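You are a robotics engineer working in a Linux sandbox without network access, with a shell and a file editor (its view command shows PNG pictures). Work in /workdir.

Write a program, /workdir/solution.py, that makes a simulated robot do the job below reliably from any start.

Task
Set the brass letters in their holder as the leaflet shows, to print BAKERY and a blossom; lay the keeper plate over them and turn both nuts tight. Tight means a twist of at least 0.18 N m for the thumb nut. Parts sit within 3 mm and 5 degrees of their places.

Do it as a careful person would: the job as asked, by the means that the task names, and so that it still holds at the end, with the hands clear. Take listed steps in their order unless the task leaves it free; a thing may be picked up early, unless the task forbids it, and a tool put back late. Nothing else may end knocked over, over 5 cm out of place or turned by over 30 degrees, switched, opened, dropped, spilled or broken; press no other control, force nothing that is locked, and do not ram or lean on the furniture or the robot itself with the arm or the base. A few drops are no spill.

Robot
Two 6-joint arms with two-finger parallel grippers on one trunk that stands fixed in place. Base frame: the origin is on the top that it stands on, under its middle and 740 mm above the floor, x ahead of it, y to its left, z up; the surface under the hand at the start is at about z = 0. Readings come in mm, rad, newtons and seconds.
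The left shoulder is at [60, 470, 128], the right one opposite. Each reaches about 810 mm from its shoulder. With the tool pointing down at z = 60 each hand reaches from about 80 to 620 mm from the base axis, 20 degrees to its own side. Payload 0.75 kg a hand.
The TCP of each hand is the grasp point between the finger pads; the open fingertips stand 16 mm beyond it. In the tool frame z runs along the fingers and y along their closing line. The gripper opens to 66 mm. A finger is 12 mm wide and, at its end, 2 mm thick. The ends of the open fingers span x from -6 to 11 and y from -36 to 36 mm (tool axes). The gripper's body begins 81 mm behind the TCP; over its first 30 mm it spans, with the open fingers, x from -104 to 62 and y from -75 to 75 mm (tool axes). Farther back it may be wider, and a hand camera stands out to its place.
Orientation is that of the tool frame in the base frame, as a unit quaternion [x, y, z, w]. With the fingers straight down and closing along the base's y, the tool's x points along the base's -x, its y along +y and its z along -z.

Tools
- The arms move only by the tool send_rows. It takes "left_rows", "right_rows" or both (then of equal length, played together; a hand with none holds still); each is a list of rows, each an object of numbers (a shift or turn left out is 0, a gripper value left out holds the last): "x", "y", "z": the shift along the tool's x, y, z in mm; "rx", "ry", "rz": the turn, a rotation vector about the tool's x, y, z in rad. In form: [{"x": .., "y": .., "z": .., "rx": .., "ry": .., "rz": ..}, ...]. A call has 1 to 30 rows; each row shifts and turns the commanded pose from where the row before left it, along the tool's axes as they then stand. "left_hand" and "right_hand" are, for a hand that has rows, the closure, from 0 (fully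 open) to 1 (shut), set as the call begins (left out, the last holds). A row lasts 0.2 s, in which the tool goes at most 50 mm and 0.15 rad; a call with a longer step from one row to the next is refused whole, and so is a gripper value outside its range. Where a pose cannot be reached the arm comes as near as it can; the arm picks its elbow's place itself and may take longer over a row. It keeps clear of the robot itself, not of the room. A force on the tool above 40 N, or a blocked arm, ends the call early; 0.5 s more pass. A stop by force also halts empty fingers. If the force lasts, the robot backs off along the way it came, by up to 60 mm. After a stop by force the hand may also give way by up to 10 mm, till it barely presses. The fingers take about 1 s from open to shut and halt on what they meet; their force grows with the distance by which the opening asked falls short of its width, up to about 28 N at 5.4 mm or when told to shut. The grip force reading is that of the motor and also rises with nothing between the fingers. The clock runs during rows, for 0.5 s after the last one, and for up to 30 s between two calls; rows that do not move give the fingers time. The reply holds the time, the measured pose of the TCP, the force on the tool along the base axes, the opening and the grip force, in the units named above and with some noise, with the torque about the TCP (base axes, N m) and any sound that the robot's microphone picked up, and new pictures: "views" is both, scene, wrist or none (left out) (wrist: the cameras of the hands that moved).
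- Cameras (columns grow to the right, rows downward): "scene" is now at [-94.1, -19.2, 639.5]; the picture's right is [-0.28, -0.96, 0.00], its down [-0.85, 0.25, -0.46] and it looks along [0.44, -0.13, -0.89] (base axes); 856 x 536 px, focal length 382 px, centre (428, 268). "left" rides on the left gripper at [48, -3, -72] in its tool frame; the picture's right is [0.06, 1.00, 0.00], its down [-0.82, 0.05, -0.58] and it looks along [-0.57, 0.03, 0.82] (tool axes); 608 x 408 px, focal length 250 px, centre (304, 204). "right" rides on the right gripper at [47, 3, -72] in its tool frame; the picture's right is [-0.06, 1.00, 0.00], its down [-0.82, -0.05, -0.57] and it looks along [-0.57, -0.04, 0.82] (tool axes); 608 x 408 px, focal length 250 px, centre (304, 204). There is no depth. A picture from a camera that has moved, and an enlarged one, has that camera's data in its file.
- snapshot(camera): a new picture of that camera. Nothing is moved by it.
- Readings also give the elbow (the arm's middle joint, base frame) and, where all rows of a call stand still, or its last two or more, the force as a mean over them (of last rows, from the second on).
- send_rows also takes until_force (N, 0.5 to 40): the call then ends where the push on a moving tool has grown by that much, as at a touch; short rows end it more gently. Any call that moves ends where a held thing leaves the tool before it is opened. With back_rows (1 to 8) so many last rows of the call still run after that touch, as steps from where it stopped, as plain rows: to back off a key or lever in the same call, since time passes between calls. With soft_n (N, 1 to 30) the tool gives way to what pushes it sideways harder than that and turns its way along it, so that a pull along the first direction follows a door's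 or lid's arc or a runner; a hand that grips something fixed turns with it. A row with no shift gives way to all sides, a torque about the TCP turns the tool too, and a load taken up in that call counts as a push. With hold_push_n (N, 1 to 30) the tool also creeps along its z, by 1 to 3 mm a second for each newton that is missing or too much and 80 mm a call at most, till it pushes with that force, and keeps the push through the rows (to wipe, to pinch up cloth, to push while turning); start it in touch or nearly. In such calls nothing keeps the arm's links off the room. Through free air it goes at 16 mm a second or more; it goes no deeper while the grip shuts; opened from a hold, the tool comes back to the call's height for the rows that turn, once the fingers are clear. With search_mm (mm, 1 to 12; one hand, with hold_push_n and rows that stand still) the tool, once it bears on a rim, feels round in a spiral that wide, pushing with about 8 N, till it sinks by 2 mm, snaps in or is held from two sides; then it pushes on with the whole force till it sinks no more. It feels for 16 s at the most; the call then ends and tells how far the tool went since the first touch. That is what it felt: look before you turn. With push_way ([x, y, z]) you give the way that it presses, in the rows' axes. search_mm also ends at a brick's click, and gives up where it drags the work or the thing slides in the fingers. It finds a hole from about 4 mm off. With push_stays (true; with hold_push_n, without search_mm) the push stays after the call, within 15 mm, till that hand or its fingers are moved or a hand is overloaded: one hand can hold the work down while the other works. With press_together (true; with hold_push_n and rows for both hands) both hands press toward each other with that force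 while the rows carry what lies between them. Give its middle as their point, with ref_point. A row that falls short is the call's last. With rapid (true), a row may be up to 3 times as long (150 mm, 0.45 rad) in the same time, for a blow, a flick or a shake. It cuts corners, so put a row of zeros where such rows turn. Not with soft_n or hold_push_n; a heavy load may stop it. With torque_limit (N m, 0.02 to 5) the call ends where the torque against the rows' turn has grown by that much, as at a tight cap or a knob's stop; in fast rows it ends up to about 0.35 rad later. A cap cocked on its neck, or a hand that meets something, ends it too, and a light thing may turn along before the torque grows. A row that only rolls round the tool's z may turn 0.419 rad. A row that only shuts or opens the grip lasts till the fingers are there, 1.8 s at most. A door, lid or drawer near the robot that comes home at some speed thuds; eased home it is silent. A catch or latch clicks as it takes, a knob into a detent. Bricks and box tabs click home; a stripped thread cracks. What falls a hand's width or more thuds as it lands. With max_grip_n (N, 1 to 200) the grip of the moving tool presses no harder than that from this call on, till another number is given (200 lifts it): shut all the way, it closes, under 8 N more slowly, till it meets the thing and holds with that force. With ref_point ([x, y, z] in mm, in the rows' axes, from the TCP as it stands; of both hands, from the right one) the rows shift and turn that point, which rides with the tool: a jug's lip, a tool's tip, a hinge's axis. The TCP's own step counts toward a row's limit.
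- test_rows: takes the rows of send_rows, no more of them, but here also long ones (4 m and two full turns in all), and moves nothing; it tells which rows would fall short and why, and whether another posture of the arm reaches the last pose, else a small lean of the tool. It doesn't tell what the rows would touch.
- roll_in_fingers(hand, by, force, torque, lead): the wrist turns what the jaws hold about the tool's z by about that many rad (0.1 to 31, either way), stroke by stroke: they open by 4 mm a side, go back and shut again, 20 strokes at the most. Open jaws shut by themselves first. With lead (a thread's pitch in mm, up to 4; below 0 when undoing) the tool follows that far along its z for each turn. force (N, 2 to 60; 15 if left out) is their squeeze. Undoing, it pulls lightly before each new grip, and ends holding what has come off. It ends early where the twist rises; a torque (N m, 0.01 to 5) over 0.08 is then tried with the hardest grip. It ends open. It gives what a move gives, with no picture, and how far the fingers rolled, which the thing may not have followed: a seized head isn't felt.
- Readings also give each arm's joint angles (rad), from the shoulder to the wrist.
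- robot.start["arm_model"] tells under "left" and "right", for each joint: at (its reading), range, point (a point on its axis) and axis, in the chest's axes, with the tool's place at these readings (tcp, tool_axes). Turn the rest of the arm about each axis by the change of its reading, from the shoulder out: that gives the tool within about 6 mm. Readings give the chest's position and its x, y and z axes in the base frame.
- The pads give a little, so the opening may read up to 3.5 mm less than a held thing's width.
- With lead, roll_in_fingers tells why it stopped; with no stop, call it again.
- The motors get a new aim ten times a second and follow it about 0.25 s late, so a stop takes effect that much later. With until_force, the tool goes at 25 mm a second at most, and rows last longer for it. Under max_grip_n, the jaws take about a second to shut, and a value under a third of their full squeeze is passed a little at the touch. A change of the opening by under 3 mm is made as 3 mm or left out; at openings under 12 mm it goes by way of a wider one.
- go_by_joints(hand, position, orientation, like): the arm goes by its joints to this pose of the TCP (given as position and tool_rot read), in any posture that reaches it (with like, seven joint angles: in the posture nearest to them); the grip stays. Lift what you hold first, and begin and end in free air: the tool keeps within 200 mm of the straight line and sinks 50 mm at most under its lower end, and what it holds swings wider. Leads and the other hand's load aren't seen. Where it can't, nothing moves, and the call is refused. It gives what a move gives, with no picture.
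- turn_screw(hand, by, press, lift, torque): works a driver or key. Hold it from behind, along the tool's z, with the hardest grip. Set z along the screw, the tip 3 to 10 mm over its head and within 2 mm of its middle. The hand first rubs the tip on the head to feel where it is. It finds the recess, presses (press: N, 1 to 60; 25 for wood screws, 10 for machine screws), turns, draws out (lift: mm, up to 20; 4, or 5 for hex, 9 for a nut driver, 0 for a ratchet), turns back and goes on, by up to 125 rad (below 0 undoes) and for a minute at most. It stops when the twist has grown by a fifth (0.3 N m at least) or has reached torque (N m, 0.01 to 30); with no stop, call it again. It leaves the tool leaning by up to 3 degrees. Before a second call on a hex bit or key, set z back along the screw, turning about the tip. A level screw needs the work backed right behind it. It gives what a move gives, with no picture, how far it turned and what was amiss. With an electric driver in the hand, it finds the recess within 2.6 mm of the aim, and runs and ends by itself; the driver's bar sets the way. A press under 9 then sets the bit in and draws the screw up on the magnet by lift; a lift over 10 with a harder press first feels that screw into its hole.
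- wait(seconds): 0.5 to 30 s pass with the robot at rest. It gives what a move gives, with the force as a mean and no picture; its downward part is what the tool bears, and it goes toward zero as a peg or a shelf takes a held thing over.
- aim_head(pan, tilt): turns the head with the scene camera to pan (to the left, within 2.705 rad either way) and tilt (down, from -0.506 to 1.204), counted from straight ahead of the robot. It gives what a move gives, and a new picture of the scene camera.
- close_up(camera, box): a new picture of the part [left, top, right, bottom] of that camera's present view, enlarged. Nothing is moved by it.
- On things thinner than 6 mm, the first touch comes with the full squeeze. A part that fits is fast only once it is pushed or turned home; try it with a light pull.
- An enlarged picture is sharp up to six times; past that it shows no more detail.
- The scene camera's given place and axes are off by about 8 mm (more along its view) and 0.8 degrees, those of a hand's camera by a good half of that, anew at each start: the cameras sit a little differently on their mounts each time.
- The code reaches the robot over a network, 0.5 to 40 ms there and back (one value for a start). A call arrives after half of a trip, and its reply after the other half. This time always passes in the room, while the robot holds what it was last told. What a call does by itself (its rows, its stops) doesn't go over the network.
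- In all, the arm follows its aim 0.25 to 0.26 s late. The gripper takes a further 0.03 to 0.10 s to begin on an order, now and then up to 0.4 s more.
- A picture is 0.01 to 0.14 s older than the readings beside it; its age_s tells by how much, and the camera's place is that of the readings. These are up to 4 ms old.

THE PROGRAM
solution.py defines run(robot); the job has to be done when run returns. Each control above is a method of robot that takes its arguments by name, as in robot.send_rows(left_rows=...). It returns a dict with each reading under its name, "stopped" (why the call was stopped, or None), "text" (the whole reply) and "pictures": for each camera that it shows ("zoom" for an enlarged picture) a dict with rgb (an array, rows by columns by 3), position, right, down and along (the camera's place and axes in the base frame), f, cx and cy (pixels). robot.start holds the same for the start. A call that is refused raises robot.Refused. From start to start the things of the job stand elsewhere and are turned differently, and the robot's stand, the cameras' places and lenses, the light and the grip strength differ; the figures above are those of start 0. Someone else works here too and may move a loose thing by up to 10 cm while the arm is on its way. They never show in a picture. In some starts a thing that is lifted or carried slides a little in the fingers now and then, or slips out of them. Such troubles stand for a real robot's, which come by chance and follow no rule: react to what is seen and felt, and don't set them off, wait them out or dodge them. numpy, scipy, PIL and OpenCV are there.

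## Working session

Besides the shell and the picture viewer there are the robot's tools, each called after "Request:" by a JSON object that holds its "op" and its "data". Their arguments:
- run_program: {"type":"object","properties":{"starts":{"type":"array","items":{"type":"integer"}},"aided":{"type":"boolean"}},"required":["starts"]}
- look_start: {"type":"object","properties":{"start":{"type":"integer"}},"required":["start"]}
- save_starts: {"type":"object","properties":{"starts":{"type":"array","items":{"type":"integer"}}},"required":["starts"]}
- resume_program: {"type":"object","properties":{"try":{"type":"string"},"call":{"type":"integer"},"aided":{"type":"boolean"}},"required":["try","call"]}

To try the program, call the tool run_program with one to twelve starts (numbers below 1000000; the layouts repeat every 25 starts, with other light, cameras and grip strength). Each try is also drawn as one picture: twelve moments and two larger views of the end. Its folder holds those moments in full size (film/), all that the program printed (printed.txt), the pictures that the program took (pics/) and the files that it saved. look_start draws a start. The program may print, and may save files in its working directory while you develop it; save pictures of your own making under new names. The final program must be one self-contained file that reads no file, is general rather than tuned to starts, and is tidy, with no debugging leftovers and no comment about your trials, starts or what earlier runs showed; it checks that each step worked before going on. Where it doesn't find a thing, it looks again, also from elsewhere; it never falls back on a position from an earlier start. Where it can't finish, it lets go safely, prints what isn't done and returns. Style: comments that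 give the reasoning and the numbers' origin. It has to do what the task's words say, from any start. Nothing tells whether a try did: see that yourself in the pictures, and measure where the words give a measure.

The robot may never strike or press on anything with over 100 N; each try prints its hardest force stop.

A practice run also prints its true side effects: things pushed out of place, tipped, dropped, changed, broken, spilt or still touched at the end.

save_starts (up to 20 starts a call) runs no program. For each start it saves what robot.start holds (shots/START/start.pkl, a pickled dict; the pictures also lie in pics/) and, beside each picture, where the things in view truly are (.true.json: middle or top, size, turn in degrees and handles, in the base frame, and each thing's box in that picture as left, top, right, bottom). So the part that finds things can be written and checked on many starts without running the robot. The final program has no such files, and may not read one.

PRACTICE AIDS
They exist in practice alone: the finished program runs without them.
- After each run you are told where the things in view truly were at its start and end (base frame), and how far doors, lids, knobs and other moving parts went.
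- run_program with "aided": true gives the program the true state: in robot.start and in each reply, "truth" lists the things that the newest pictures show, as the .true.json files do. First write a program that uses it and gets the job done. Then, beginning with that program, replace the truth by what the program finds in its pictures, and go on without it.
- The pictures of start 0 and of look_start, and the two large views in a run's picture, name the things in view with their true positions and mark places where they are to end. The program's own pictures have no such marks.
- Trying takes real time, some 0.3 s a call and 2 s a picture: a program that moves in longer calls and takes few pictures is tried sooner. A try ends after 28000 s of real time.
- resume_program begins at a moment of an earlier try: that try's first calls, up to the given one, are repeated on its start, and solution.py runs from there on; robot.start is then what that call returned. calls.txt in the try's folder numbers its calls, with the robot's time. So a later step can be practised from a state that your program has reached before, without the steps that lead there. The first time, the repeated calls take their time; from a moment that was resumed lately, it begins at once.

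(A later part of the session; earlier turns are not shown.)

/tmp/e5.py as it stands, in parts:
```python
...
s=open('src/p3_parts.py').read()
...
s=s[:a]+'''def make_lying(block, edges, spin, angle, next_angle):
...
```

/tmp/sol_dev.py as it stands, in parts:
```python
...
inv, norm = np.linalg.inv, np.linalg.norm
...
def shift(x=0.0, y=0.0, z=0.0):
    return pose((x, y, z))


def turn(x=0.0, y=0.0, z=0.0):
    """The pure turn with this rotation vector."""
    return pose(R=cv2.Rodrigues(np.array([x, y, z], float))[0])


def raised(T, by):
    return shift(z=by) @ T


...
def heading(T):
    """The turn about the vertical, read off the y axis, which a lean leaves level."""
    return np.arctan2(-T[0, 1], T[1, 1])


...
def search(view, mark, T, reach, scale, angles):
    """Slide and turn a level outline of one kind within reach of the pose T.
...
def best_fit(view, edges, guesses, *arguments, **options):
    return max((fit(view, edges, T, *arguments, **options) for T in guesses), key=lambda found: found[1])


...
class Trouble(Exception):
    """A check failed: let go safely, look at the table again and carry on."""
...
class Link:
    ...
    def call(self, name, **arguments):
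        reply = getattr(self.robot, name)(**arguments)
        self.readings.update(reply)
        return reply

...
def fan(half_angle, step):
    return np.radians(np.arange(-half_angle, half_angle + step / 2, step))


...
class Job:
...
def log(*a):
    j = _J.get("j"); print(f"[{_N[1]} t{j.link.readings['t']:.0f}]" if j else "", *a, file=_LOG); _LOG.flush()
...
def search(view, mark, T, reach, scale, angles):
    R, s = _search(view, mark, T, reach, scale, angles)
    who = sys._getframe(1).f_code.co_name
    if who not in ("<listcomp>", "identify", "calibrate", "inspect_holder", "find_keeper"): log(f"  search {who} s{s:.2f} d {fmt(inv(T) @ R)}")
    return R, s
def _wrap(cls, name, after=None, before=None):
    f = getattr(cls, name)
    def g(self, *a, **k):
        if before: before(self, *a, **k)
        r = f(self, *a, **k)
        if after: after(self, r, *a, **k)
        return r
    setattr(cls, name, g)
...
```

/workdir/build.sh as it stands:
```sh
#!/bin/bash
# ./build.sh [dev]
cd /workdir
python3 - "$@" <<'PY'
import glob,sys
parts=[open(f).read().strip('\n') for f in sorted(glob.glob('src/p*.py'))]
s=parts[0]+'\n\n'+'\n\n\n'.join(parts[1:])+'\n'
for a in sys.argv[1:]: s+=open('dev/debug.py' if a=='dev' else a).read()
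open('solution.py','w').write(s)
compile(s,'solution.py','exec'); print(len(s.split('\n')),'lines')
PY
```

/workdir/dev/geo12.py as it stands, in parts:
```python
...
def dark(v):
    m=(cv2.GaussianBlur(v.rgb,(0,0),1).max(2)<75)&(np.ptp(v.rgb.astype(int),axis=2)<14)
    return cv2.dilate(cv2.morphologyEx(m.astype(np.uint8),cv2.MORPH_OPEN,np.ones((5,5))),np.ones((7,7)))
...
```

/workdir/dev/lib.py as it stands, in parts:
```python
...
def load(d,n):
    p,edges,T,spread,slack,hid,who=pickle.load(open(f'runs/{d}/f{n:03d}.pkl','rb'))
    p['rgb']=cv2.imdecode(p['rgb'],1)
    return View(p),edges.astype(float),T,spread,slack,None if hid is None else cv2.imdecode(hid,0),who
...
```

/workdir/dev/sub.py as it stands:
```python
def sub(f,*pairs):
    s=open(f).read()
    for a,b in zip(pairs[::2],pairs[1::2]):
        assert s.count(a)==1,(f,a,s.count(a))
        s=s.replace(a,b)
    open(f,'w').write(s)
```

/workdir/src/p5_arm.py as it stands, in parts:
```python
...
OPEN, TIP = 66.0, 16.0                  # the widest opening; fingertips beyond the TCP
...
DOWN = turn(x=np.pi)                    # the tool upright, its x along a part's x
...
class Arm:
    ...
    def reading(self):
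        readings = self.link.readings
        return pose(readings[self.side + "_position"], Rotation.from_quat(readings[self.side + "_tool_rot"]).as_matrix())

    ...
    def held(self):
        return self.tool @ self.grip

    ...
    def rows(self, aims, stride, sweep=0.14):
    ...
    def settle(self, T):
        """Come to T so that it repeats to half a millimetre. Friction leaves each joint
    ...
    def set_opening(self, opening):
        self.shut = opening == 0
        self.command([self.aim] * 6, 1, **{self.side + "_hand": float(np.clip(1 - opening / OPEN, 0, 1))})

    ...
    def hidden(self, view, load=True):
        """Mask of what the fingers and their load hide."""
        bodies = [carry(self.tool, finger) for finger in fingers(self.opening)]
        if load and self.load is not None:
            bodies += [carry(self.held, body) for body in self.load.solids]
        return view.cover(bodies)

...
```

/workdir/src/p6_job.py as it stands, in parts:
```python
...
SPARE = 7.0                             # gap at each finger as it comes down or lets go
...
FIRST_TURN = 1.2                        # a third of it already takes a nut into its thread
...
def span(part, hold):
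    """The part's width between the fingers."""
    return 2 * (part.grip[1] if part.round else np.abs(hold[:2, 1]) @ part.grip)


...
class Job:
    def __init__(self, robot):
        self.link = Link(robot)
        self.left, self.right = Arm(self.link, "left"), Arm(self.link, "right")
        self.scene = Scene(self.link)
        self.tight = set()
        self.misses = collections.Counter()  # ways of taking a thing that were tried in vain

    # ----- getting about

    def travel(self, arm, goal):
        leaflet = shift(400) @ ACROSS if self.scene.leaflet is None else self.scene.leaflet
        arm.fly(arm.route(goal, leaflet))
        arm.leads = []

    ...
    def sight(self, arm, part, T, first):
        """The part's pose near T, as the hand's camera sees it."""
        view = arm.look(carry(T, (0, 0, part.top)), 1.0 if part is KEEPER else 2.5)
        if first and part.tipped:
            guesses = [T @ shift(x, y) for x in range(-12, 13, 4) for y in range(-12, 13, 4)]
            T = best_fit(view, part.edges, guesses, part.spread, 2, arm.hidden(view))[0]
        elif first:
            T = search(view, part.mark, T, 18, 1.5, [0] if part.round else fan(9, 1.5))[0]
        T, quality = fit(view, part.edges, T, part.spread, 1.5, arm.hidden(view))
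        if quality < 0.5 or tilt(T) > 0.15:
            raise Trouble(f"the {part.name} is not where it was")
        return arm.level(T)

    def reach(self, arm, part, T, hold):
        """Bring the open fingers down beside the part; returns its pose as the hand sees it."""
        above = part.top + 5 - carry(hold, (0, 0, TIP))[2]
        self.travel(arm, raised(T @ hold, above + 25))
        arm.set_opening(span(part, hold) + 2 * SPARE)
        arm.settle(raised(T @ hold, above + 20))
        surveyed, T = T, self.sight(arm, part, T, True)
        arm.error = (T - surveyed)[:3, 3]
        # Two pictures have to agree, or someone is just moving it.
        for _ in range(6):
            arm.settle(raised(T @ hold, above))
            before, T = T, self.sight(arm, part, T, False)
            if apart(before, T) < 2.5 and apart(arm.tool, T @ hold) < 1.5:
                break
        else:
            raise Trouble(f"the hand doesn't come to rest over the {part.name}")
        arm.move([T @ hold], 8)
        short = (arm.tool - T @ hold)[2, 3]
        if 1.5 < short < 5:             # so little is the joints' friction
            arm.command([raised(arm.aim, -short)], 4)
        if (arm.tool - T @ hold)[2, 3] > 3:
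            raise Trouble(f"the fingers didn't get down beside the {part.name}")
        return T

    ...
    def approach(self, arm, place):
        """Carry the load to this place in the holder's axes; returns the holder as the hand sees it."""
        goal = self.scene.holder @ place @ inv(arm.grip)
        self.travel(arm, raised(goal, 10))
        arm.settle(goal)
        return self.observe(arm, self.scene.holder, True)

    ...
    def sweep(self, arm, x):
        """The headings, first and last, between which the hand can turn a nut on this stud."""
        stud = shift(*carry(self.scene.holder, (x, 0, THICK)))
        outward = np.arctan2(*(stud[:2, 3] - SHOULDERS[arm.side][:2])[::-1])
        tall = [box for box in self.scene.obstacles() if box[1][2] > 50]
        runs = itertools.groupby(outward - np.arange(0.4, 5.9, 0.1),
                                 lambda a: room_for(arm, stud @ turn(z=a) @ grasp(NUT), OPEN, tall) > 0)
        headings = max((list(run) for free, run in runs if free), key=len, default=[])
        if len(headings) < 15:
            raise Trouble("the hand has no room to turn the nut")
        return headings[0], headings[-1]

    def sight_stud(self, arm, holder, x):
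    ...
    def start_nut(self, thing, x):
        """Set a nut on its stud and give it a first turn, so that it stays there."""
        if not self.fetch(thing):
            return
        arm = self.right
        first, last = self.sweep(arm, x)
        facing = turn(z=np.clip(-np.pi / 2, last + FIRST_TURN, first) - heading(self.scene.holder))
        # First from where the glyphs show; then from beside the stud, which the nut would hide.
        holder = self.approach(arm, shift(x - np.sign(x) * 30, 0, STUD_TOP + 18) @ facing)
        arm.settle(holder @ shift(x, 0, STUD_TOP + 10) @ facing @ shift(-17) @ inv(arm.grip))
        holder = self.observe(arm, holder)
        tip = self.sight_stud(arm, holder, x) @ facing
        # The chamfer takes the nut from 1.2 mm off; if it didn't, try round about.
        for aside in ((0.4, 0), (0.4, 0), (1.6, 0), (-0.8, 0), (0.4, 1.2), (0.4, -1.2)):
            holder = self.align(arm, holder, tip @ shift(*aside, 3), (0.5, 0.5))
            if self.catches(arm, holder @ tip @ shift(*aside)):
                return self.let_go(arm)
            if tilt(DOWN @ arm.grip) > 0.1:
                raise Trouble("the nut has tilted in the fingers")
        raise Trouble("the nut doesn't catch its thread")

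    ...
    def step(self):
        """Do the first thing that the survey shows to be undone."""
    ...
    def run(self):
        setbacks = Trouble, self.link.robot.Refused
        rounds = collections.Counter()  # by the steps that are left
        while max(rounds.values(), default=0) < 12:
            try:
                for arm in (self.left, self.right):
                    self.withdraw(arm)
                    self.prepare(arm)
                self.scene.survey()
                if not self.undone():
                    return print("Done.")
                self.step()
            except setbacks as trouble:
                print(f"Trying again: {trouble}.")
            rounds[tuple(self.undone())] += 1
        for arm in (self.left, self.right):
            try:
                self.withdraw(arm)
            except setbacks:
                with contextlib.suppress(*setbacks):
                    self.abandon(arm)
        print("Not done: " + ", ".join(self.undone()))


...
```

```bash
cd /workdir && cat > /tmp/e.py <<'E'
exec(open('dev/sub.py').read())
sub('src/p6_job.py','''        if first and part.tipped:
            guesses = [T @ shift(x, y) for x in range(-12, 13, 4) for y in range(-12, 13, 4)]
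            T = best_fit(view, part.edges, guesses, part.spread, 2, arm.hidden(view))[0]
        elif first:
            T = search(view, part.mark, T, 18, 1.5, [0] if part.round else fan(9, 1.5))[0]
''','''        if first and (part.round or part.tipped):
            # There is no glyph to search for, and polished faces may show light or dark.
            guesses = [T @ shift(x, y) for x in range(-16, 17, 4) for y in range(-16, 17, 4)]
            T = best_fit(view, part.edges, guesses, part.spread, 2, arm.hidden(view))[0]
        elif first:
            T = search(view, part.mark, T, 18, 1.5, fan(9, 1.5))[0]
''','''        self.travel(arm, raised(T @ hold, above + 25))
        arm.set_opening(span(part, hold) + 2 * SPARE)
        arm.settle(raised(T @ hold, above + 20))
''','''        lookout = raised(T @ hold, above + 20 + 10 * self.variant)
        self.travel(arm, raised(lookout, 5))
        arm.set_opening(span(part, hold) + 2 * SPARE)
        arm.settle(lookout)
''','''        goal = self.scene.holder @ place @ inv(arm.grip)
''','''        goal = raised(self.scene.holder @ place @ inv(arm.grip), 6 * self.variant)
''','''        return headings[0], headings[-1]
''','''        return headings[3 * self.variant], headings[-1]
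''','len(headings) < 15','len(headings) < 20',
'''        facing = turn(z=np.clip(-np.pi / 2, last + FIRST_TURN, first) - heading(self.scene.holder))
''','''        facing = turn(z=np.clip(-np.pi / 2 - 0.3 * self.variant, last + FIRST_TURN, first) - heading(self.scene.holder))
''','''  # ways of taking a thing that were tried in vain
''','''  # ways of taking a thing that were tried in vain
        self.variant = 0                # 1 or 2 after a failed step: then the hand looks from elsewhere
''','''                self.step()
''','''                self.step()
                self.variant = 0
''','''                print(f"Trying again: {trouble}.")
''','''                print(f"Trying again: {trouble}.")
                self.variant = (self.variant + 1) % 3
''')
E
python3 /tmp/e.py; cat > dev/inj.py <<'E'

# ===== dev-only: injected slip-outs =====
_send = Arm.send; _ROWS = [0]
def _isend(self, rows, **o):
    if self.load is None or not DROPS or DROPS[0][0] not in (self.load.name, "*") or self.load.tipped or o:
        _ROWS[0] = 0 if self.load is None else _ROWS[0]
        return _send(self, rows, **o)
    n = DROPS[0][1] - _ROWS[0]
    if n >= len(rows):
        _ROWS[0] += len(rows); return _send(self, rows, **o)
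    _send(self, rows[:n]); DROPS.pop(0); _ROWS[0] = 0
    log(f"NUT DROP {self.load.name} at {self.held[:3,3]}")
    self.link.call("send_rows", **{self.side + "_rows": (rows[n:n + 2] + [{}] * 2), self.side + "_hand": float(1 - (self.opening + 5) / OPEN)})
    self.aim = self.reading(); self.load = None
    raise Trouble("dropped")
Arm.send = _isend
def _tr(s, r, *a):
    t = s.link.readings.get("truth") or []
    log("TRUTH", "; ".join(f"{x['name'].replace('letter ','')[:8]} {x['centre']} y{x['yaw']} t{x['tilt']}" for x in t if x["tilt"] or any(k in x["name"] for k in WATCH)))
_wrap(Scene, "look", _tr)
E
cat > inj.sh <<'E'
#!/bin/bash
# ./inj.sh '[("keeper",5)]' '["keeper"]'
echo "
DROPS=$1; WATCH=$2" > /tmp/drops.py; ./build.sh dev dev/inj.py /tmp/drops.py
E
chmod +x inj.sh; ./inj.sh '[("keeper",4),("keeper",8),("keeper",10),("keeper",12),("keeper",18),("keeper",30)]' '["keeper"]'; for d in 53 73 92; do awk '/SURVEY/{s=$1} /PICK right keeper/{print FILENAME, s, $1; exit}' runs/039_start$d/log.txt; done; awk '$1>=330 && $1<=345' runs/039_start53/calls.txt | grep aim_head;  awk '$1>=370 && $1<=386' runs/039_start92/calls.txt | grep aim_head; awk '$1>=395 && $1<=411' runs/039_start73/calls.txt | grep aim_head
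```

```text
1524 lines
runs/039_start53/log.txt [342 [342
runs/039_start73/log.txt [410 [410
runs/039_start92/log.txt [385 [385
339 535.0 s aim_head
382 577.8 s aim_head
406 631.2 s aim_head
```

Request:
{"op": "resume_program", "data": {"try": "039_start53", "call": 339, "aided": true}}

```text
start 53: the program ran to its end; ended at 553 s after 7 calls; force stops 0; side effects: none; picture: runs/040_start53/film.png
truly, at the start (base frame, mm): letter b block middle [119.0, 116.0, 12.0], turned 108.0 degrees; letter a block middle [3.0, -226.0, 12.0], turned 71.0 degrees; letter k block middle [22.0, 157.0, 12.0], turned 43.0 degrees; letter e block middle [-11.0, 82.0, 12.0], turned -155.0 degrees; letter r block middle [327.0, -312.0, 12.0], turned -68.0 degrees; letter y block middle [172.0, 279.0, 12.0], turned -60.0 degrees; blossom block middle [29.0, -117.0, 12.0], turned -109.0 degrees; keeper plate middle [278.0, -21.0, 17.0], turned -74.0 degrees; thumb nut middle [241.0, 178.0, 5.0], turned -80.0 degrees; thumb nut middle [245.0, -207.0, 5.0], turned -68.0 degrees; leaflet middle [490.0, -179.0, 133.0], turned -84.0 degrees; keeper rest middle [278.0, -21.0, 7.0], turned -74.0 degrees; type holder middle [160.0, -110.0, 20.0], turned -90.0 degrees; letter p block middle [70.0, 80.0, 12.0], turned -86.0 degrees; letter f block middle [80.0, -380.0, 12.0], turned -85.0 degrees; gold foil reel middle [560.0, -440.0, 50.0], turned 90.0 degrees
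truly, at the end (base frame, mm): letter b block middle [159.0, -171.0, 26.0], turned -90.0 degrees; letter a block middle [159.0, -152.0, 26.0], turned -90.0 degrees; letter k block middle [159.0, -131.0, 26.0], turned -90.0 degrees; letter e block middle [159.0, -112.0, 26.0], turned -90.0 degrees; letter r block middle [159.0, -93.0, 26.0], turned -90.0 degrees; letter y block middle [159.0, -73.0, 26.0], turned -90.0 degrees; blossom block middle [159.0, -53.0, 26.0], turned 90.0 degrees; keeper plate middle [278.0, -21.0, 17.0], turned -74.0 degrees; thumb nut middle [241.0, 178.0, 5.0], turned -80.0 degrees; thumb nut middle [245.0, -207.0, 5.0], turned -68.0 degrees; cake slice blank right side middle [217.0, 643.0, 1.0], turned to -0.0 degrees (shut 90.0, open 0.0); letter f block middle [80.0, -380.0, 12.0], turned -85.0 degrees; cake slice blank right ear middle [109.0, 610.0, 1.0], turned to -0.0 degrees (shut 107.0, open 0.0); cake slice blank middle [207.0, 700.0, 1.0], turned -90.0 degrees; silver foil reel middle [540.0, -520.0, 30.0], turned 90.0 degrees; gold foil reel middle [560.0, -440.0, 50.0], turned 90.0 degrees
truly, parts that move: cake slice blank right side turns from 90 (shut) to 0 (open) degrees: -0 at the start, -0 to -0 on the way, -0 at the end; cake slice blank right ear turns from 107 (shut) to 0 (open) degrees: -0 at the start, -0 to -0 on the way, -0 at the end
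Traceback (most recent call last):
  File "solution.py", line 1494, in run
    try: j.run()
         ~~~~~^^
  File "solution.py", line 1406, in run
    self.scene.survey()
    ~~~~~~~~~~~~~~~~~^^
  File "solution.py", line 1462, in g
    r = f(self, *a, **k)
  File "solution.py", line 488, in survey
    self.look(*head)
    ~~~~~~~~~^^^^^^^
  File "solution.py", line 1463, in g
    if after: after(self, r, *a, **k)
              ~~~~~^^^^^^^^^^^^^^^^^^
  File "solution.py", line 1520, in _tr
    log("TRUTH", "; ".join(f"{x['name'].replace('letter ','')[:8]} {x['centre']} y{x['yaw']} t{x['tilt']}" for x in t if x["tilt"] or any(k in x["name"] for k in WATCH)))
                 ~~~~~~~~~^^^^^^^^^^^^^^^^^^^^^^^^^^^^^^^^^^^^^^^^^^^^^^^^^^^^^^^^^^^^^^^^^^^^^^^^^^^^^^^^^^^^^^^^^^^^^^^^^^^^^^^^^^^^^^^^^^^^^^^^^^^^^^^^^^^^^^^^^^^^^^^
  File "solution.py", line 1520, in <genexpr>
    log("TRUTH", "; ".join(f"{x['name'].replace('letter ','')[:8]} {x['centre']} y{x['yaw']} t{x['tilt']}" for x in t if x["tilt"] or any(k in x["name"] for k in WATCH)))
                                                                                                                         ~^^^^^^^^
KeyError: 'tilt'
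```

```bash
cd /workdir && cat > k.sh <<'E'
#!/bin/bash
grep -h "TRUTH\|DROP\|TROUBLE\|PICK\|DOWN\|SURVEY\|PUT\|seek\|END" runs/$1*/log.txt | sed 's/SURVEY holder.*keeper/SV/; s/ nuts.*//; s/ hold .*//; s/tilt\[-\?0\. -\?0\.\]//; s/  */ /g; s/\.0\([],]\)/\1/g' | grep -v "TROUBLE dropped" | awk '{k=$0; sub(/^\[[^]]*\] /,"",k); if(k!=p[$3]) print; p[$3]=k}' | cut -c1-${3:-150} | head -${2:-50}
E
chmod +x k.sh; ./k.sh 040
```

```text
 log("TRUTH", "; ".join(f"{x['name'].replace('letter ','')[:8]} {x['centre']} y{x['yaw']} t{x['tilt']}" for x in t if x["tilt"] or any(k in x["name"] 
[7 t553] END cpu 15.417080710999999
```

```bash
cd /workdir && sed -i 's/if x\["tilt"\] or any/if x.get("tilt") and "block" in x["name"] or any/; s/ y{x\[.yaw.\]} t{x\[.tilt.\]}/ y{x.get('"'"'yaw'"'"')} t{x.get('"'"'tilt'"'"')}/' dev/inj.py; ./inj.sh '[("keeper",4),("keeper",8),("keeper",10),("keeper",12),("keeper",18),("keeper",30)]' '["keeper p"]'
```

```text
1524 lines
```

Request:
{"op": "resume_program", "data": {"try": "039_start53", "call": 339, "aided": true}}

```text
start 53: the program ran to its end; ended at 877 s after 213 calls; force stops 6, the hardest at 51 N; side effects: none; picture: runs/041_start53/film.png
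truly, at the start (base frame, mm): letter b block middle [119.0, 116.0, 12.0], turned 108.0 degrees; letter a block middle [3.0, -226.0, 12.0], turned 71.0 degrees; letter k block middle [22.0, 157.0, 12.0], turned 43.0 degrees; letter e block middle [-11.0, 82.0, 12.0], turned -155.0 degrees; letter r block middle [327.0, -312.0, 12.0], turned -68.0 degrees; letter y block middle [172.0, 279.0, 12.0], turned -60.0 degrees; blossom block middle [29.0, -117.0, 12.0], turned -109.0 degrees; keeper plate middle [278.0, -21.0, 17.0], turned -74.0 degrees; thumb nut middle [241.0, 178.0, 5.0], turned -80.0 degrees; thumb nut middle [245.0, -207.0, 5.0], turned -68.0 degrees; leaflet middle [490.0, -179.0, 133.0], turned -84.0 degrees; keeper rest middle [278.0, -21.0, 7.0], turned -74.0 degrees; type holder middle [160.0, -110.0, 20.0], turned -90.0 degrees; letter p block middle [70.0, 80.0, 12.0], turned -86.0 degrees; letter f block middle [80.0, -380.0, 12.0], turned -85.0 degrees; gold foil reel middle [560.0, -440.0, 50.0], turned 90.0 degrees
truly, at the end (base frame, mm): letter b block middle [159.0, -171.0, 26.0], turned -90.0 degrees; letter a block middle [159.0, -152.0, 26.0], turned -90.0 degrees; letter k block middle [159.0, -131.0, 26.0], turned -90.0 degrees; letter e block middle [159.0, -112.0, 26.0], turned -90.0 degrees; letter r block middle [159.0, -93.0, 26.0], turned -90.0 degrees; letter y block middle [159.0, -73.0, 26.0], turned -90.0 degrees; blossom block middle [159.0, -53.0, 26.0], turned 90.0 degrees; keeper plate middle [89.0, -107.0, 3.0], turned -89.0 degrees; thumb nut middle [241.0, 178.0, 5.0], turned -80.0 degrees; thumb nut middle [245.0, -207.0, 5.0], turned -68.0 degrees; cake slice blank right side middle [217.0, 643.0, 1.0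], turned to -0.0 degrees (shut 90.0, open 0.0); letter f block middle [80.0, -380.0, 12.0], turned -85.0 degrees; cake slice blank right ear middle [109.0, 610.0, 1.0], turned to -0.0 degrees (shut 107.0, open 0.0); cake slice blank middle [207.0, 700.0, 1.0], turned -90.0 degrees; silver foil reel middle [540.0, -520.0, 30.0], turned 90.0 degrees; gold foil reel middle [560.0, -440.0, 50.0], turned 90.0 degrees
truly, parts that move: cake slice blank right side turns from 90 (shut) to 0 (open) degrees: -0 at the start, -0 to -0 on the way, -0 at the end; cake slice blank right ear turns from 107 (shut) to 0 (open) degrees: -0 at the start, -0 to -0 on the way, -0 at the end
Trying again: dropped.
Trying again: dropped.
Trying again: dropped.
Trying again: the right arm stopped in row 2 (right hand): the force on the tool passed its limit at 51 N (the readings are from after the stop).
Trying again: the right arm stopped in row 2 (right hand): the force on the tool passed its limit at 48 N (the readings are from after the stop).
Trying again: the right arm stopped in row 2 (right hand): the force on the tool passed its limit at 42 N (the readings are from after the stop).
Trying again: the right arm stopped in row 2 (right hand): the force on the tool passed its limit at 47 N (the readings are from after the stop).
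Trying again: the right arm stopped in row 2 (right hand): the force on the tool passed its limit at 45 N (the readings are from after the stop).
Trying again: the hand doesn't come to rest over the keeper.
Trying again: the right arm stopped in row 2 (right hand): the force on the tool passed its limit at 51 N (the readings are from after the stop).
Trying again: the hand doesn't come to rest over the keeper.
Trying again: the hand doesn't come to rest over the keeper.
Not done: lay the keeper on, tighten the right nut, tighten the left nut
```

```bash
cd /workdir && ./k.sh 041
```

```text
[7 t553] TRUTH keeper p [278, -21, 17] y-74.0 t0
[17 t553] SV [279.4 -21. 14. ] h-74.0 cov False
[17 t553] PICK right keeper [279.4 -21. 14. ] h-74.0 
[27 t580] NUT DROP keeper at [276.8 -30.3 46.5]
[32 t591] TRUTH keeper p [273, -28, 17] y-72.0 t0
[35 t591] SV [274. -28.2 14. ] h-71.7 cov False
[35 t591] PICK right keeper [274. -28.2 14. ] h-71.7 
[48 t614] NUT DROP keeper at [226.5 -70. 64.7]
[53 t624] TRUTH keeper p [224, -68, 12] y-82.0 t5
[57 t624] SV [226.6 -68.4 0. ] h-82.5 tilt[-0. 0.] cov False
[57 t624] PICK right keeper [226.6 -68.4 0. ] h-82.5 tilt[-0. 0.]
[73 t650] NUT DROP keeper at [ 158.1 -111.2 64.7]
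[78 t661] TRUTH keeper p [89, -107, 3] y-89.0 t0
[82 t661] SV [ 88.9 -107.4 0. ] h-88.5 tilt[-0. 0.] cov False
[82 t661] PICK right keeper [ 88.9 -107.4 0. ] h-88.5 tilt[-0. 0.]
[89 t676] TROUBLE the right arm stopped in row 2 (right hand): the force on the tool passed its limit at 51 N (the readings are from after the stop)
[101 t697] TROUBLE the right arm stopped in row 2 (right hand): the force on the tool passed its limit at 48 N (the readings are from after the stop)
[113 t718] TROUBLE the right arm stopped in row 2 (right hand): the force on the tool passed its limit at 42 N (the readings are from after the stop)
[124 t738] TROUBLE the right arm stopped in row 2 (right hand): the force on the tool passed its limit at 47 N (the readings are from after the stop)
[136 t759] TROUBLE the right arm stopped in row 2 (right hand): the force on the tool passed its limit at 45 N (the readings are from after the stop)
[157 t789] TROUBLE the hand doesn't come to rest over the keeper
[169 t811] TROUBLE the right arm stopped in row 2 (right hand): the force on the tool passed its limit at 51 N (the readings are from after the stop)
[191 t841] TROUBLE the hand doesn't come to rest over the keeper
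[213 t877] END cpu 50.937664377
```

```bash
cd /workdir && python3 - <<'E'
import glob,re
for f in sorted(glob.glob('runs/0[0-3]*/log.txt')):
    if f[5:8] in ('031','032','033'): continue
    L=open(f).read().split('\n'); g=None; p=''
    for l in L:
        m=re.match(r'\[(\d+) t(\d+)\] *(.*)',l)
        if not m: continue
        if m[3].startswith('PICK'): p=' '.join(m[3].split()[1:3]); n=0
        if m[3].startswith('opening 0.0'): g=(int(m[1]),int(m[2]))
        if m[3].startswith('TROUBLE') and ('left the tool' in l or 'slipped' in l): print(f[5:-8],p,'calls',int(m[1])-g[0],'secs',int(m[2])-g[1],re.findall(r'row \d+',l))
E
sed -n '/^\[82 /,/^\[90 /p' runs/041_start53/log.txt | grep -v "loose\|seated" | cut -c1-170
```

```text
017_start0 right keeper calls 15 secs 19 ['row 8']
018_start0 right keeper calls 12 secs 17 ['row 7']
022_start15 right nut calls 1 secs 2 ['row 4']
029_start2 right nut calls 43 secs 48 ['row 17']
029_start3 right Y calls 3 secs 3 ['row 5']
029_start4 right nut calls 44 secs 51 ['row 8']
029_start7 right nut calls 51 secs 52 ['row 1']
030_start3 right keeper calls 12 secs 11 ['row 1']
034_start15 right A calls 1 secs 2 ['row 4']
034_start15 right K calls 1 secs 2 ['row 4']
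035_start67 right K calls 3 secs 2 ['row 1']
039_start56 left nut calls 5 secs 12 ['row 7']
039_start65 right R calls 3 secs 5 ['row 13']
039_start72 right A calls 1 secs 2 ['row 4']
[82 t661] SURVEY holder [ 160.  -111.8   21. ] h-89.9 tilt[ 0. -0.] keeper [  88.9 -107.4    0. ] h-88.5 tilt[-0.  0.] cov False nuts [] leaflet [ 400. -190.    0.] h-84.
[82 t661] PICK right keeper [  88.9 -107.4    0. ] h-88.5 tilt[-0.  0.] hold [-4.3  0.  17. ] r[-0.  0.  0.]
[83 t669]  move right [  88.8 -103.1   51. ] err [ 0.4  1.1 -0.3] r[-0.2 -0.2  1. ] F[0.6 0.7 1.5]
[84 t671]  opening 62.0 -> 61.9 f0.1
[85 t673]  settle right [  88.8 -103.1   46. ] err [ 1.   0.5 -0.4] r[-0.3  0.2  0.3] lead [-1.9 -1.2 -7. ] F[0.4 0.2 2.1]
[86 t673]   search sight s0.33 d [13.3  8.  -0. ] r[-0.  -0.   4.5]
[86 t673]   fit13 sight q0.94 d [-7.4 -0.6 -0.9] r[ 0.  -2.7 -0.9]
[86 t673]   level [  95.7 -111.    -1.4] h-85.0 tilt[-0. -0.] bias [ 0.6  0.1 -0. ]
[87 t675]  settle right [  95.3 -106.7   24.6] err [ 0.1 -0.2  4.9] r[-0.1 -0.1 -0.6] lead [ -2.   -1.  -11.9] F[-0.9 -4.6 19.1]
[88 t675]   fit14 sight q0.95 d [-0.2 -0.9  0.2] r[ 0.  -0.3 -0.1]
[88 t675]   level [  94.7 -110.7   -1.2] h-85.1 tilt[-0. -0.] bias [ 1.   0.2 -0. ]
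[89 t676]   reply send_rows {} | right joints allow a turn about the tool's z of: [3.142, -2.793] stops so far: 1, the hardest at 51 N stopped in row 2 (right hand): the 
[89 t676] TROUBLE the right arm stopped in row 2 (right hand): the force on the tool passed its limit at 51 N (the readings are from after the stop)
[90 t682]  move right [ 270. -470.  220.] err [ -5.5   0.  -19.2] r[0.5 1.8 1.7] F[-1.4  1.1 -2.5]
```

```bash
cd /workdir && cat src/p4_scene.py
```

```text
# ---------------------------------------------------------------------------
# The survey with the head camera
# ---------------------------------------------------------------------------

class Trouble(Exception):
    """A check failed: let go safely, look at the table again and carry on."""


class Shortfall(Trouble):
    """A pose was out of the arm's reach."""


class Link:
    """The robot, with its newest readings."""

    def __init__(self, robot):
        self.robot, self.readings = robot, dict(robot.start)

    def call(self, name, **arguments):
        reply = getattr(self.robot, name)(**arguments)
        self.readings.update(reply)
        return reply

    def close_up(self, camera, whole, point, zoom):
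        """An enlarged view round a point; whole is that camera's plain view."""
        full = np.array([whole.width, whole.height])
        corner = np.clip(whole.project(point) - full / zoom / 2, 0, full - full / zoom)
        box = [float(v) for v in (*corner, *(corner + full / zoom))]
        return View(self.call("close_up", camera=camera, box=box)["pictures"]["zoom"], whole.T)


class Thing:
    """Something loose: its part (None if unknown), its pose, and where its blob showed."""

    def __init__(self, part, T, blob):
        self.part, self.T, self.blob = part, T, blob


# The robot's own base plates and mast foot, by which the camera's mounting is corrected.
RIM = np.array([(-55, 415.5, 0), (-28, 415.5, 0), (18, 369.4, 0), (104, 369.4, 0), (166, 432.8, 0), (166, 520, 0)])
PLATES = np.r_[edge(RIM[::-1], DARK, 3, closed=False), edge(RIM * (1, -1, 1), DARK, 3, closed=False)]
MAST_FOOT = edge(oval(50, 50, 41, 32)[np.arange(-10, 11)], GREY_ON_TABLE, 3, closed=False)
LEAFLET_FOOT = edge([(210, 0, 0), (-210, 0, 0)], BRIGHT, 3, closed=False)
HEAD_POSES = [(-0.05, 1.2), (0.6, 1.2), (-0.7, 1.2), (0.0, 0.9)]  # the first shows the whole table
ACROSS = turn(z=-np.pi / 2)             # x to the robot's right, y ahead
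LEVEL = [10, 10, 1e-3, 1e-5, 1e-5, 0.1]  # spread of a fit for what lies flat at a known height


def fan(half_angle, step):
    return np.radians(np.arange(-half_angle, half_angle + step / 2, step))


def slot(seated, part):
    """Where the next block belongs in the holder: hard against its neighbour."""
    end = seated[-1][1][0, 3] - seated[-1][0].half[0] if seated else POCKET[0]
    return shift(end - part.half[0], 0, -DEPTH)


class Scene:
    def __init__(self, link):
        self.link = link
        self.view = self.correction = self.holder = self.leaflet = self.rest = self.keeper = self.cover = None
        self.loose, self.seated, self.nuts, self.covered = [], [], {}, False

    def look(self, pan, tilt):
        self.view = View(self.link.call("aim_head", pan=pan, tilt=tilt)["pictures"]["scene"])
        if self.correction is None:
            self.correction = self.calibrate(self.view)
        self.view.T = self.view.T @ self.correction

    def survey(self):
        for head in HEAD_POSES:
            self.look(*head)
            if self.find_holder() and self.find_keeper():
                self.inspect_holder()
                return self.find_loose()
        raise Trouble("the holder or its keeper is not in sight")

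    @staticmethod
    def calibrate(view):
        # The plates are 740 mm apart, so an error in the camera's height has to be searched for too.
        guesses = [search(view, PLATES, shift(z=z), 35, 0.4, fan(3, 0.5))[0] for z in range(-50, 51, 10)]
        # Fitted in the camera's own axes, in which its mounting errors are given.
        edges, spread = placed(inv(view.T), np.r_[PLATES, MAST_FOOT]), [8, 8, 12, 0.015, 0.015, 0.015]
        T, quality = best_fit(view, edges, [T @ view.T for T in guesses], spread, 6, prior=view.T)
        if quality < 0.6:
            raise Trouble("the robot's base is not in sight")
        return inv(T) @ view.T

    def zoom(self, T, zoom):
        return self.link.close_up("scene", self.view, T[:3, 3], zoom)

    def seen_at(self, T, z):
        """Where the thing is that shows at T, if its height is z."""
        return pose(self.view.at_height(self.view.project(T[:3, 3]), z), T[:3, :3])

    def find_holder(self):
        if self.holder is None:
            middle = shift(250, -60) @ ACROSS
            self.leaflet = search(self.view, LEAFLET_FOOT, middle @ shift(y=150), (260, 150), 0.4, fan(35, 1))[0]
            holder, score = search(self.view, HOLDER.mark, raised(middle, HOLDER_TOP), (260, 220), 0.4, fan(88, 2))
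            self.holder = holder if score > 0.6 else None
        return self.holder is not None

    def find_keeper(self):
        start = shift(250, -60, REST_TOP) @ ACROSS
        T = search(self.view, KEEPER.mark, start, (330, 220), 0.4, fan(88, 2))[0]
        view = self.zoom(T, 1600 / self.view.f)
        T, score = search(view, KEEPER.mark, T, 20, 1.2, fan(3, 0.5))
        if score < 0.35:
            return False
        # It lies on the table, its rest, the holder or the blocks. Its length in the picture tells which.
        heights = 0, REST_TOP, HOLDER_TOP, HOLDER_TOP - DEPTH + RELIEF
        self.keeper = best_fit(view, KEEPER_OUTLINE, [self.seen_at(T, z) for z in heights], LEVEL, 1.5)[0]
        if self.rest is None:
            self.rest = self.keeper
        return True

    def inspect_holder(self):
        """Which blocks are set, and whether keeper and nuts are on."""
        view = self.zoom(self.holder, 1600 / self.view.f)  # takes in some 350 mm
        self.holder = fit(view, HOLDER.mark, self.holder, LEVEL, 3)[0]
        self.covered = False
        if abs(carry(inv(self.holder), self.keeper[:3, 3])[1]) > 45 or apart(self.keeper, self.holder) > 200:
            self.holder = fit(view, HOLDER.edges, self.holder, LEVEL, 0.7)[0]
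        else:
            # A keeper that rides on the blocks would show 5 mm too far ahead.
            keeper = fit(view, KEEPER_OUTLINE, self.seen_at(self.keeper, HOLDER_TOP), LEVEL, 3)[0]
            if norm(carry(keeper, KEEPER.body) - carry(self.holder, KEEPER.body), axis=1).max() < 3:
                self.keeper, self.cover, self.covered = keeper, inv(self.holder) @ keeper, True
            elif len(self.seated) == len(LINE):
                self.nuts = {}
                return                  # it hides the row
        self.seated = []
        for part in LINE:
            T, score = search(view, part.mark, self.holder @ slot(self.seated, part), (6, 4), 2, fan(4, 2))
            T = inv(self.holder) @ fit(view, part.mark, T, LEVEL, 0.5)[0]
            # The camera looks in at a slant, so a block that stands proud shows too far ahead.
            if score < 0.65 or abs(T[1, 3]) > 1.6:
                break
            self.seated.append((part, T))
        self.nuts = {}
        for x in (STUD, -STUD) if self.covered else ():
            # Slide the outline up the stud to the height at which it fits best.
            found = [search(view, SET_NUT.mark, self.holder @ shift(x, 0, z), 1.5, 2, [0]) for z in range(4, 16, 2)]
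            T, score = max(found, key=lambda f: f[1])
            if score > 0.55:
                self.nuts[x] = fit(view, SET_NUT.mark, T, [0.05, 0.05, 5, 1e-5, 1e-5, 1e-5], 0.7,
                                   prior=self.holder @ shift(x, 0, THICK))[0]

    def blobs(self, mask, known):
        """Places where the mask holds something of a block's size, outside the known bodies."""
        plane, half, scale = shift(185, -60, 10), (300, 480), 0.5
        mask = self.view.flat((mask & (self.view.cover(known) == 0)).astype(np.float32), plane, half, scale)
        spot = cv2.GaussianBlur(mask, (0, 0), 6 * scale) - cv2.GaussianBlur(mask, (0, 0), 18 * scale)
        peaks = np.argwhere((spot == cv2.dilate(spot, np.ones((13, 13)))) & (spot > 0.38))
        return [shift(*(plane[:2, 3] + peak[::-1] / scale - half)) for peak in peaks]

    def hue(self):
        """Red and blue against green."""
        return cv2.GaussianBlur(self.view.log[..., [0, 2]] - self.view.log[..., [1]], (0, 0), 0.8)

    def table_blobs(self):
        table = np.median(self.view.flat(self.hue(), shift(180), (180, 330), 0.2).reshape(-1, 2), 0)
        known = [carry(self.holder, np.r_[oblong(*HOLDER.half, -HOLDER_TOP), oblong(*HOLDER.half, -10)]),
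                 carry(self.keeper, KEEPER.body), carry(self.rest, oblong(75, 28, -5))]
        return self.blobs(norm(self.hue() - table, axis=2) > 0.2, known)

    def brass_blobs(self):
        """Brass has under half as much blue as green; wood has two thirds."""
        known = [carry(self.holder @ T, part.body) for part, T in self.seated]
        return self.blobs(self.hue()[..., 1] < -0.75, known)

    def find_loose(self):
        before, self.loose = self.loose, []
        for blob in self.table_blobs():
            same = [thing for thing in before if apart(thing.blob, blob) < 5]
            self.loose.append(same[0] if same else Thing(*self.identify(blob), blob))

    def identify(self, blob):
        view = self.zoom(blob @ shift(z=10), 6)
        T, score = search(view, NUT.mark, blob, 14, 2, [0])
        if score > 0.5:
            return NUT, fit(view, NUT.edges, T, LEVEL, 0.7)[0]
        found = [(*search(view, part.mark, blob, 14, 2, fan(177, 6)), part) for part in BLOCKS.values()]
        # Weighted by length, or F would fit on every E and P on every R.
        T, score, part = max(found, key=lambda f: f[1] * np.sqrt(len(f[2].mark)))
        # The blossom looks the same every 60 degrees; its block doesn't.
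        spins = fan(60, 60) if part is BLOCKS["blossom"] else [0]
        T, quality = best_fit(view, part.edges, [T @ turn(z=a) for a in spins], LEVEL, 0.7)
        return (part, T) if score > 0.7 and quality > 0.6 else (None, blob)

    def identify_tipped(self, blob, block):
        view = self.zoom(blob @ shift(z=10), 6)
        guesses = [blob @ shift(x, y) @ turn(z=a) for x in (-4, 0, 4) for y in (-4, 0, 4) for a in fan(170, 20)]
        found = [(*best_fit(view, part.edges, guesses, [4, 4, 1e-3, 1e-5, 1e-5, 0.2], 2), part) for part in block.lying]
        T, quality, part = max(found, key=lambda f: f[1])
        return (part, T) if quality > 0.6 else (None, blob)

    def seek(self, wanted):
        """Look again, also from other sides: it may have fallen, over or onto the holder."""
        for head in HEAD_POSES:
            self.look(*head)
            # A fallen block may mirror the lamp, and then it doesn't look like brass.
            blobs = self.table_blobs()
            blobs += [blob for blob in self.brass_blobs() if all(apart(blob, other) > 12 for other in blobs)]
            for blob in sorted(blobs, key=lambda blob: apart(blob, self.holder)):
                if (np.abs(carry(inv(self.holder), blob[:3, 3]))[:2] < (PLATE[0], 30)).all():
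                    blob = raised(self.seen_at(raised(blob, 10), HOLDER_TOP + 10), -10)
                part, T = self.identify(blob)
                if part is None and wanted.lying:
                    part, T = self.identify_tipped(blob, wanted)
                if part is wanted or part in wanted.lying:
                    self.loose = [thing for thing in self.loose if apart(thing.blob, blob) > 12]
                    self.loose.append(Thing(part, T, blob))
                    return self.loose[-1]
        raise Trouble(f"the {wanted.name} is not in sight")

    def find(self, part):
        found = [thing for thing in self.loose if thing.part is part]
        return min(found, key=lambda thing: thing.T[1, 3]) if found else self.seek(part)

    def obstacles(self, but=None):
        """Boxes (pose of the middle, half sides) with the room to be left round each."""
        boxes = [(shift(z=350), (0, 0, 350), 33 + 6), (shift(), (0, 0, 0), 66)]  # the mast and its foot
        boxes += [(shift(*shoulder[:2], 60), (0, 0, 60), 85) for shoulder in SHOULDERS.values()]
        # The leaflet is 420 x 282 and leans back by 20 degrees.
        boxes.append((self.leaflet @ turn(x=-0.35) @ shift(0, 20, 141), (210, 20, 141), 15))
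        boxes.append((self.holder @ shift(z=-15), (*HOLDER.half, 8), 3))
        boxes.append((self.holder @ shift(z=-10), (PLATE[0], 26, 10), 2))
        boxes += [(self.holder @ shift(x), (13, 13, STUD_TOP + NUT_TOP), 2) for x in (STUD, -STUD)]
        boxes += [(self.holder @ T, (*part.half, part.top), 2) for part, T in self.seated]
        boxes += [(self.rest @ shift(z=-7), (75, 28, 7), 3), (self.keeper, (*PLATE, THICK), 3)]
        for thing in self.loose:
            if thing is not but:
                part = thing.part or BLOCKS["K"]
                boxes.append((thing.T, (*part.half, part.top), 2))
        return boxes
```

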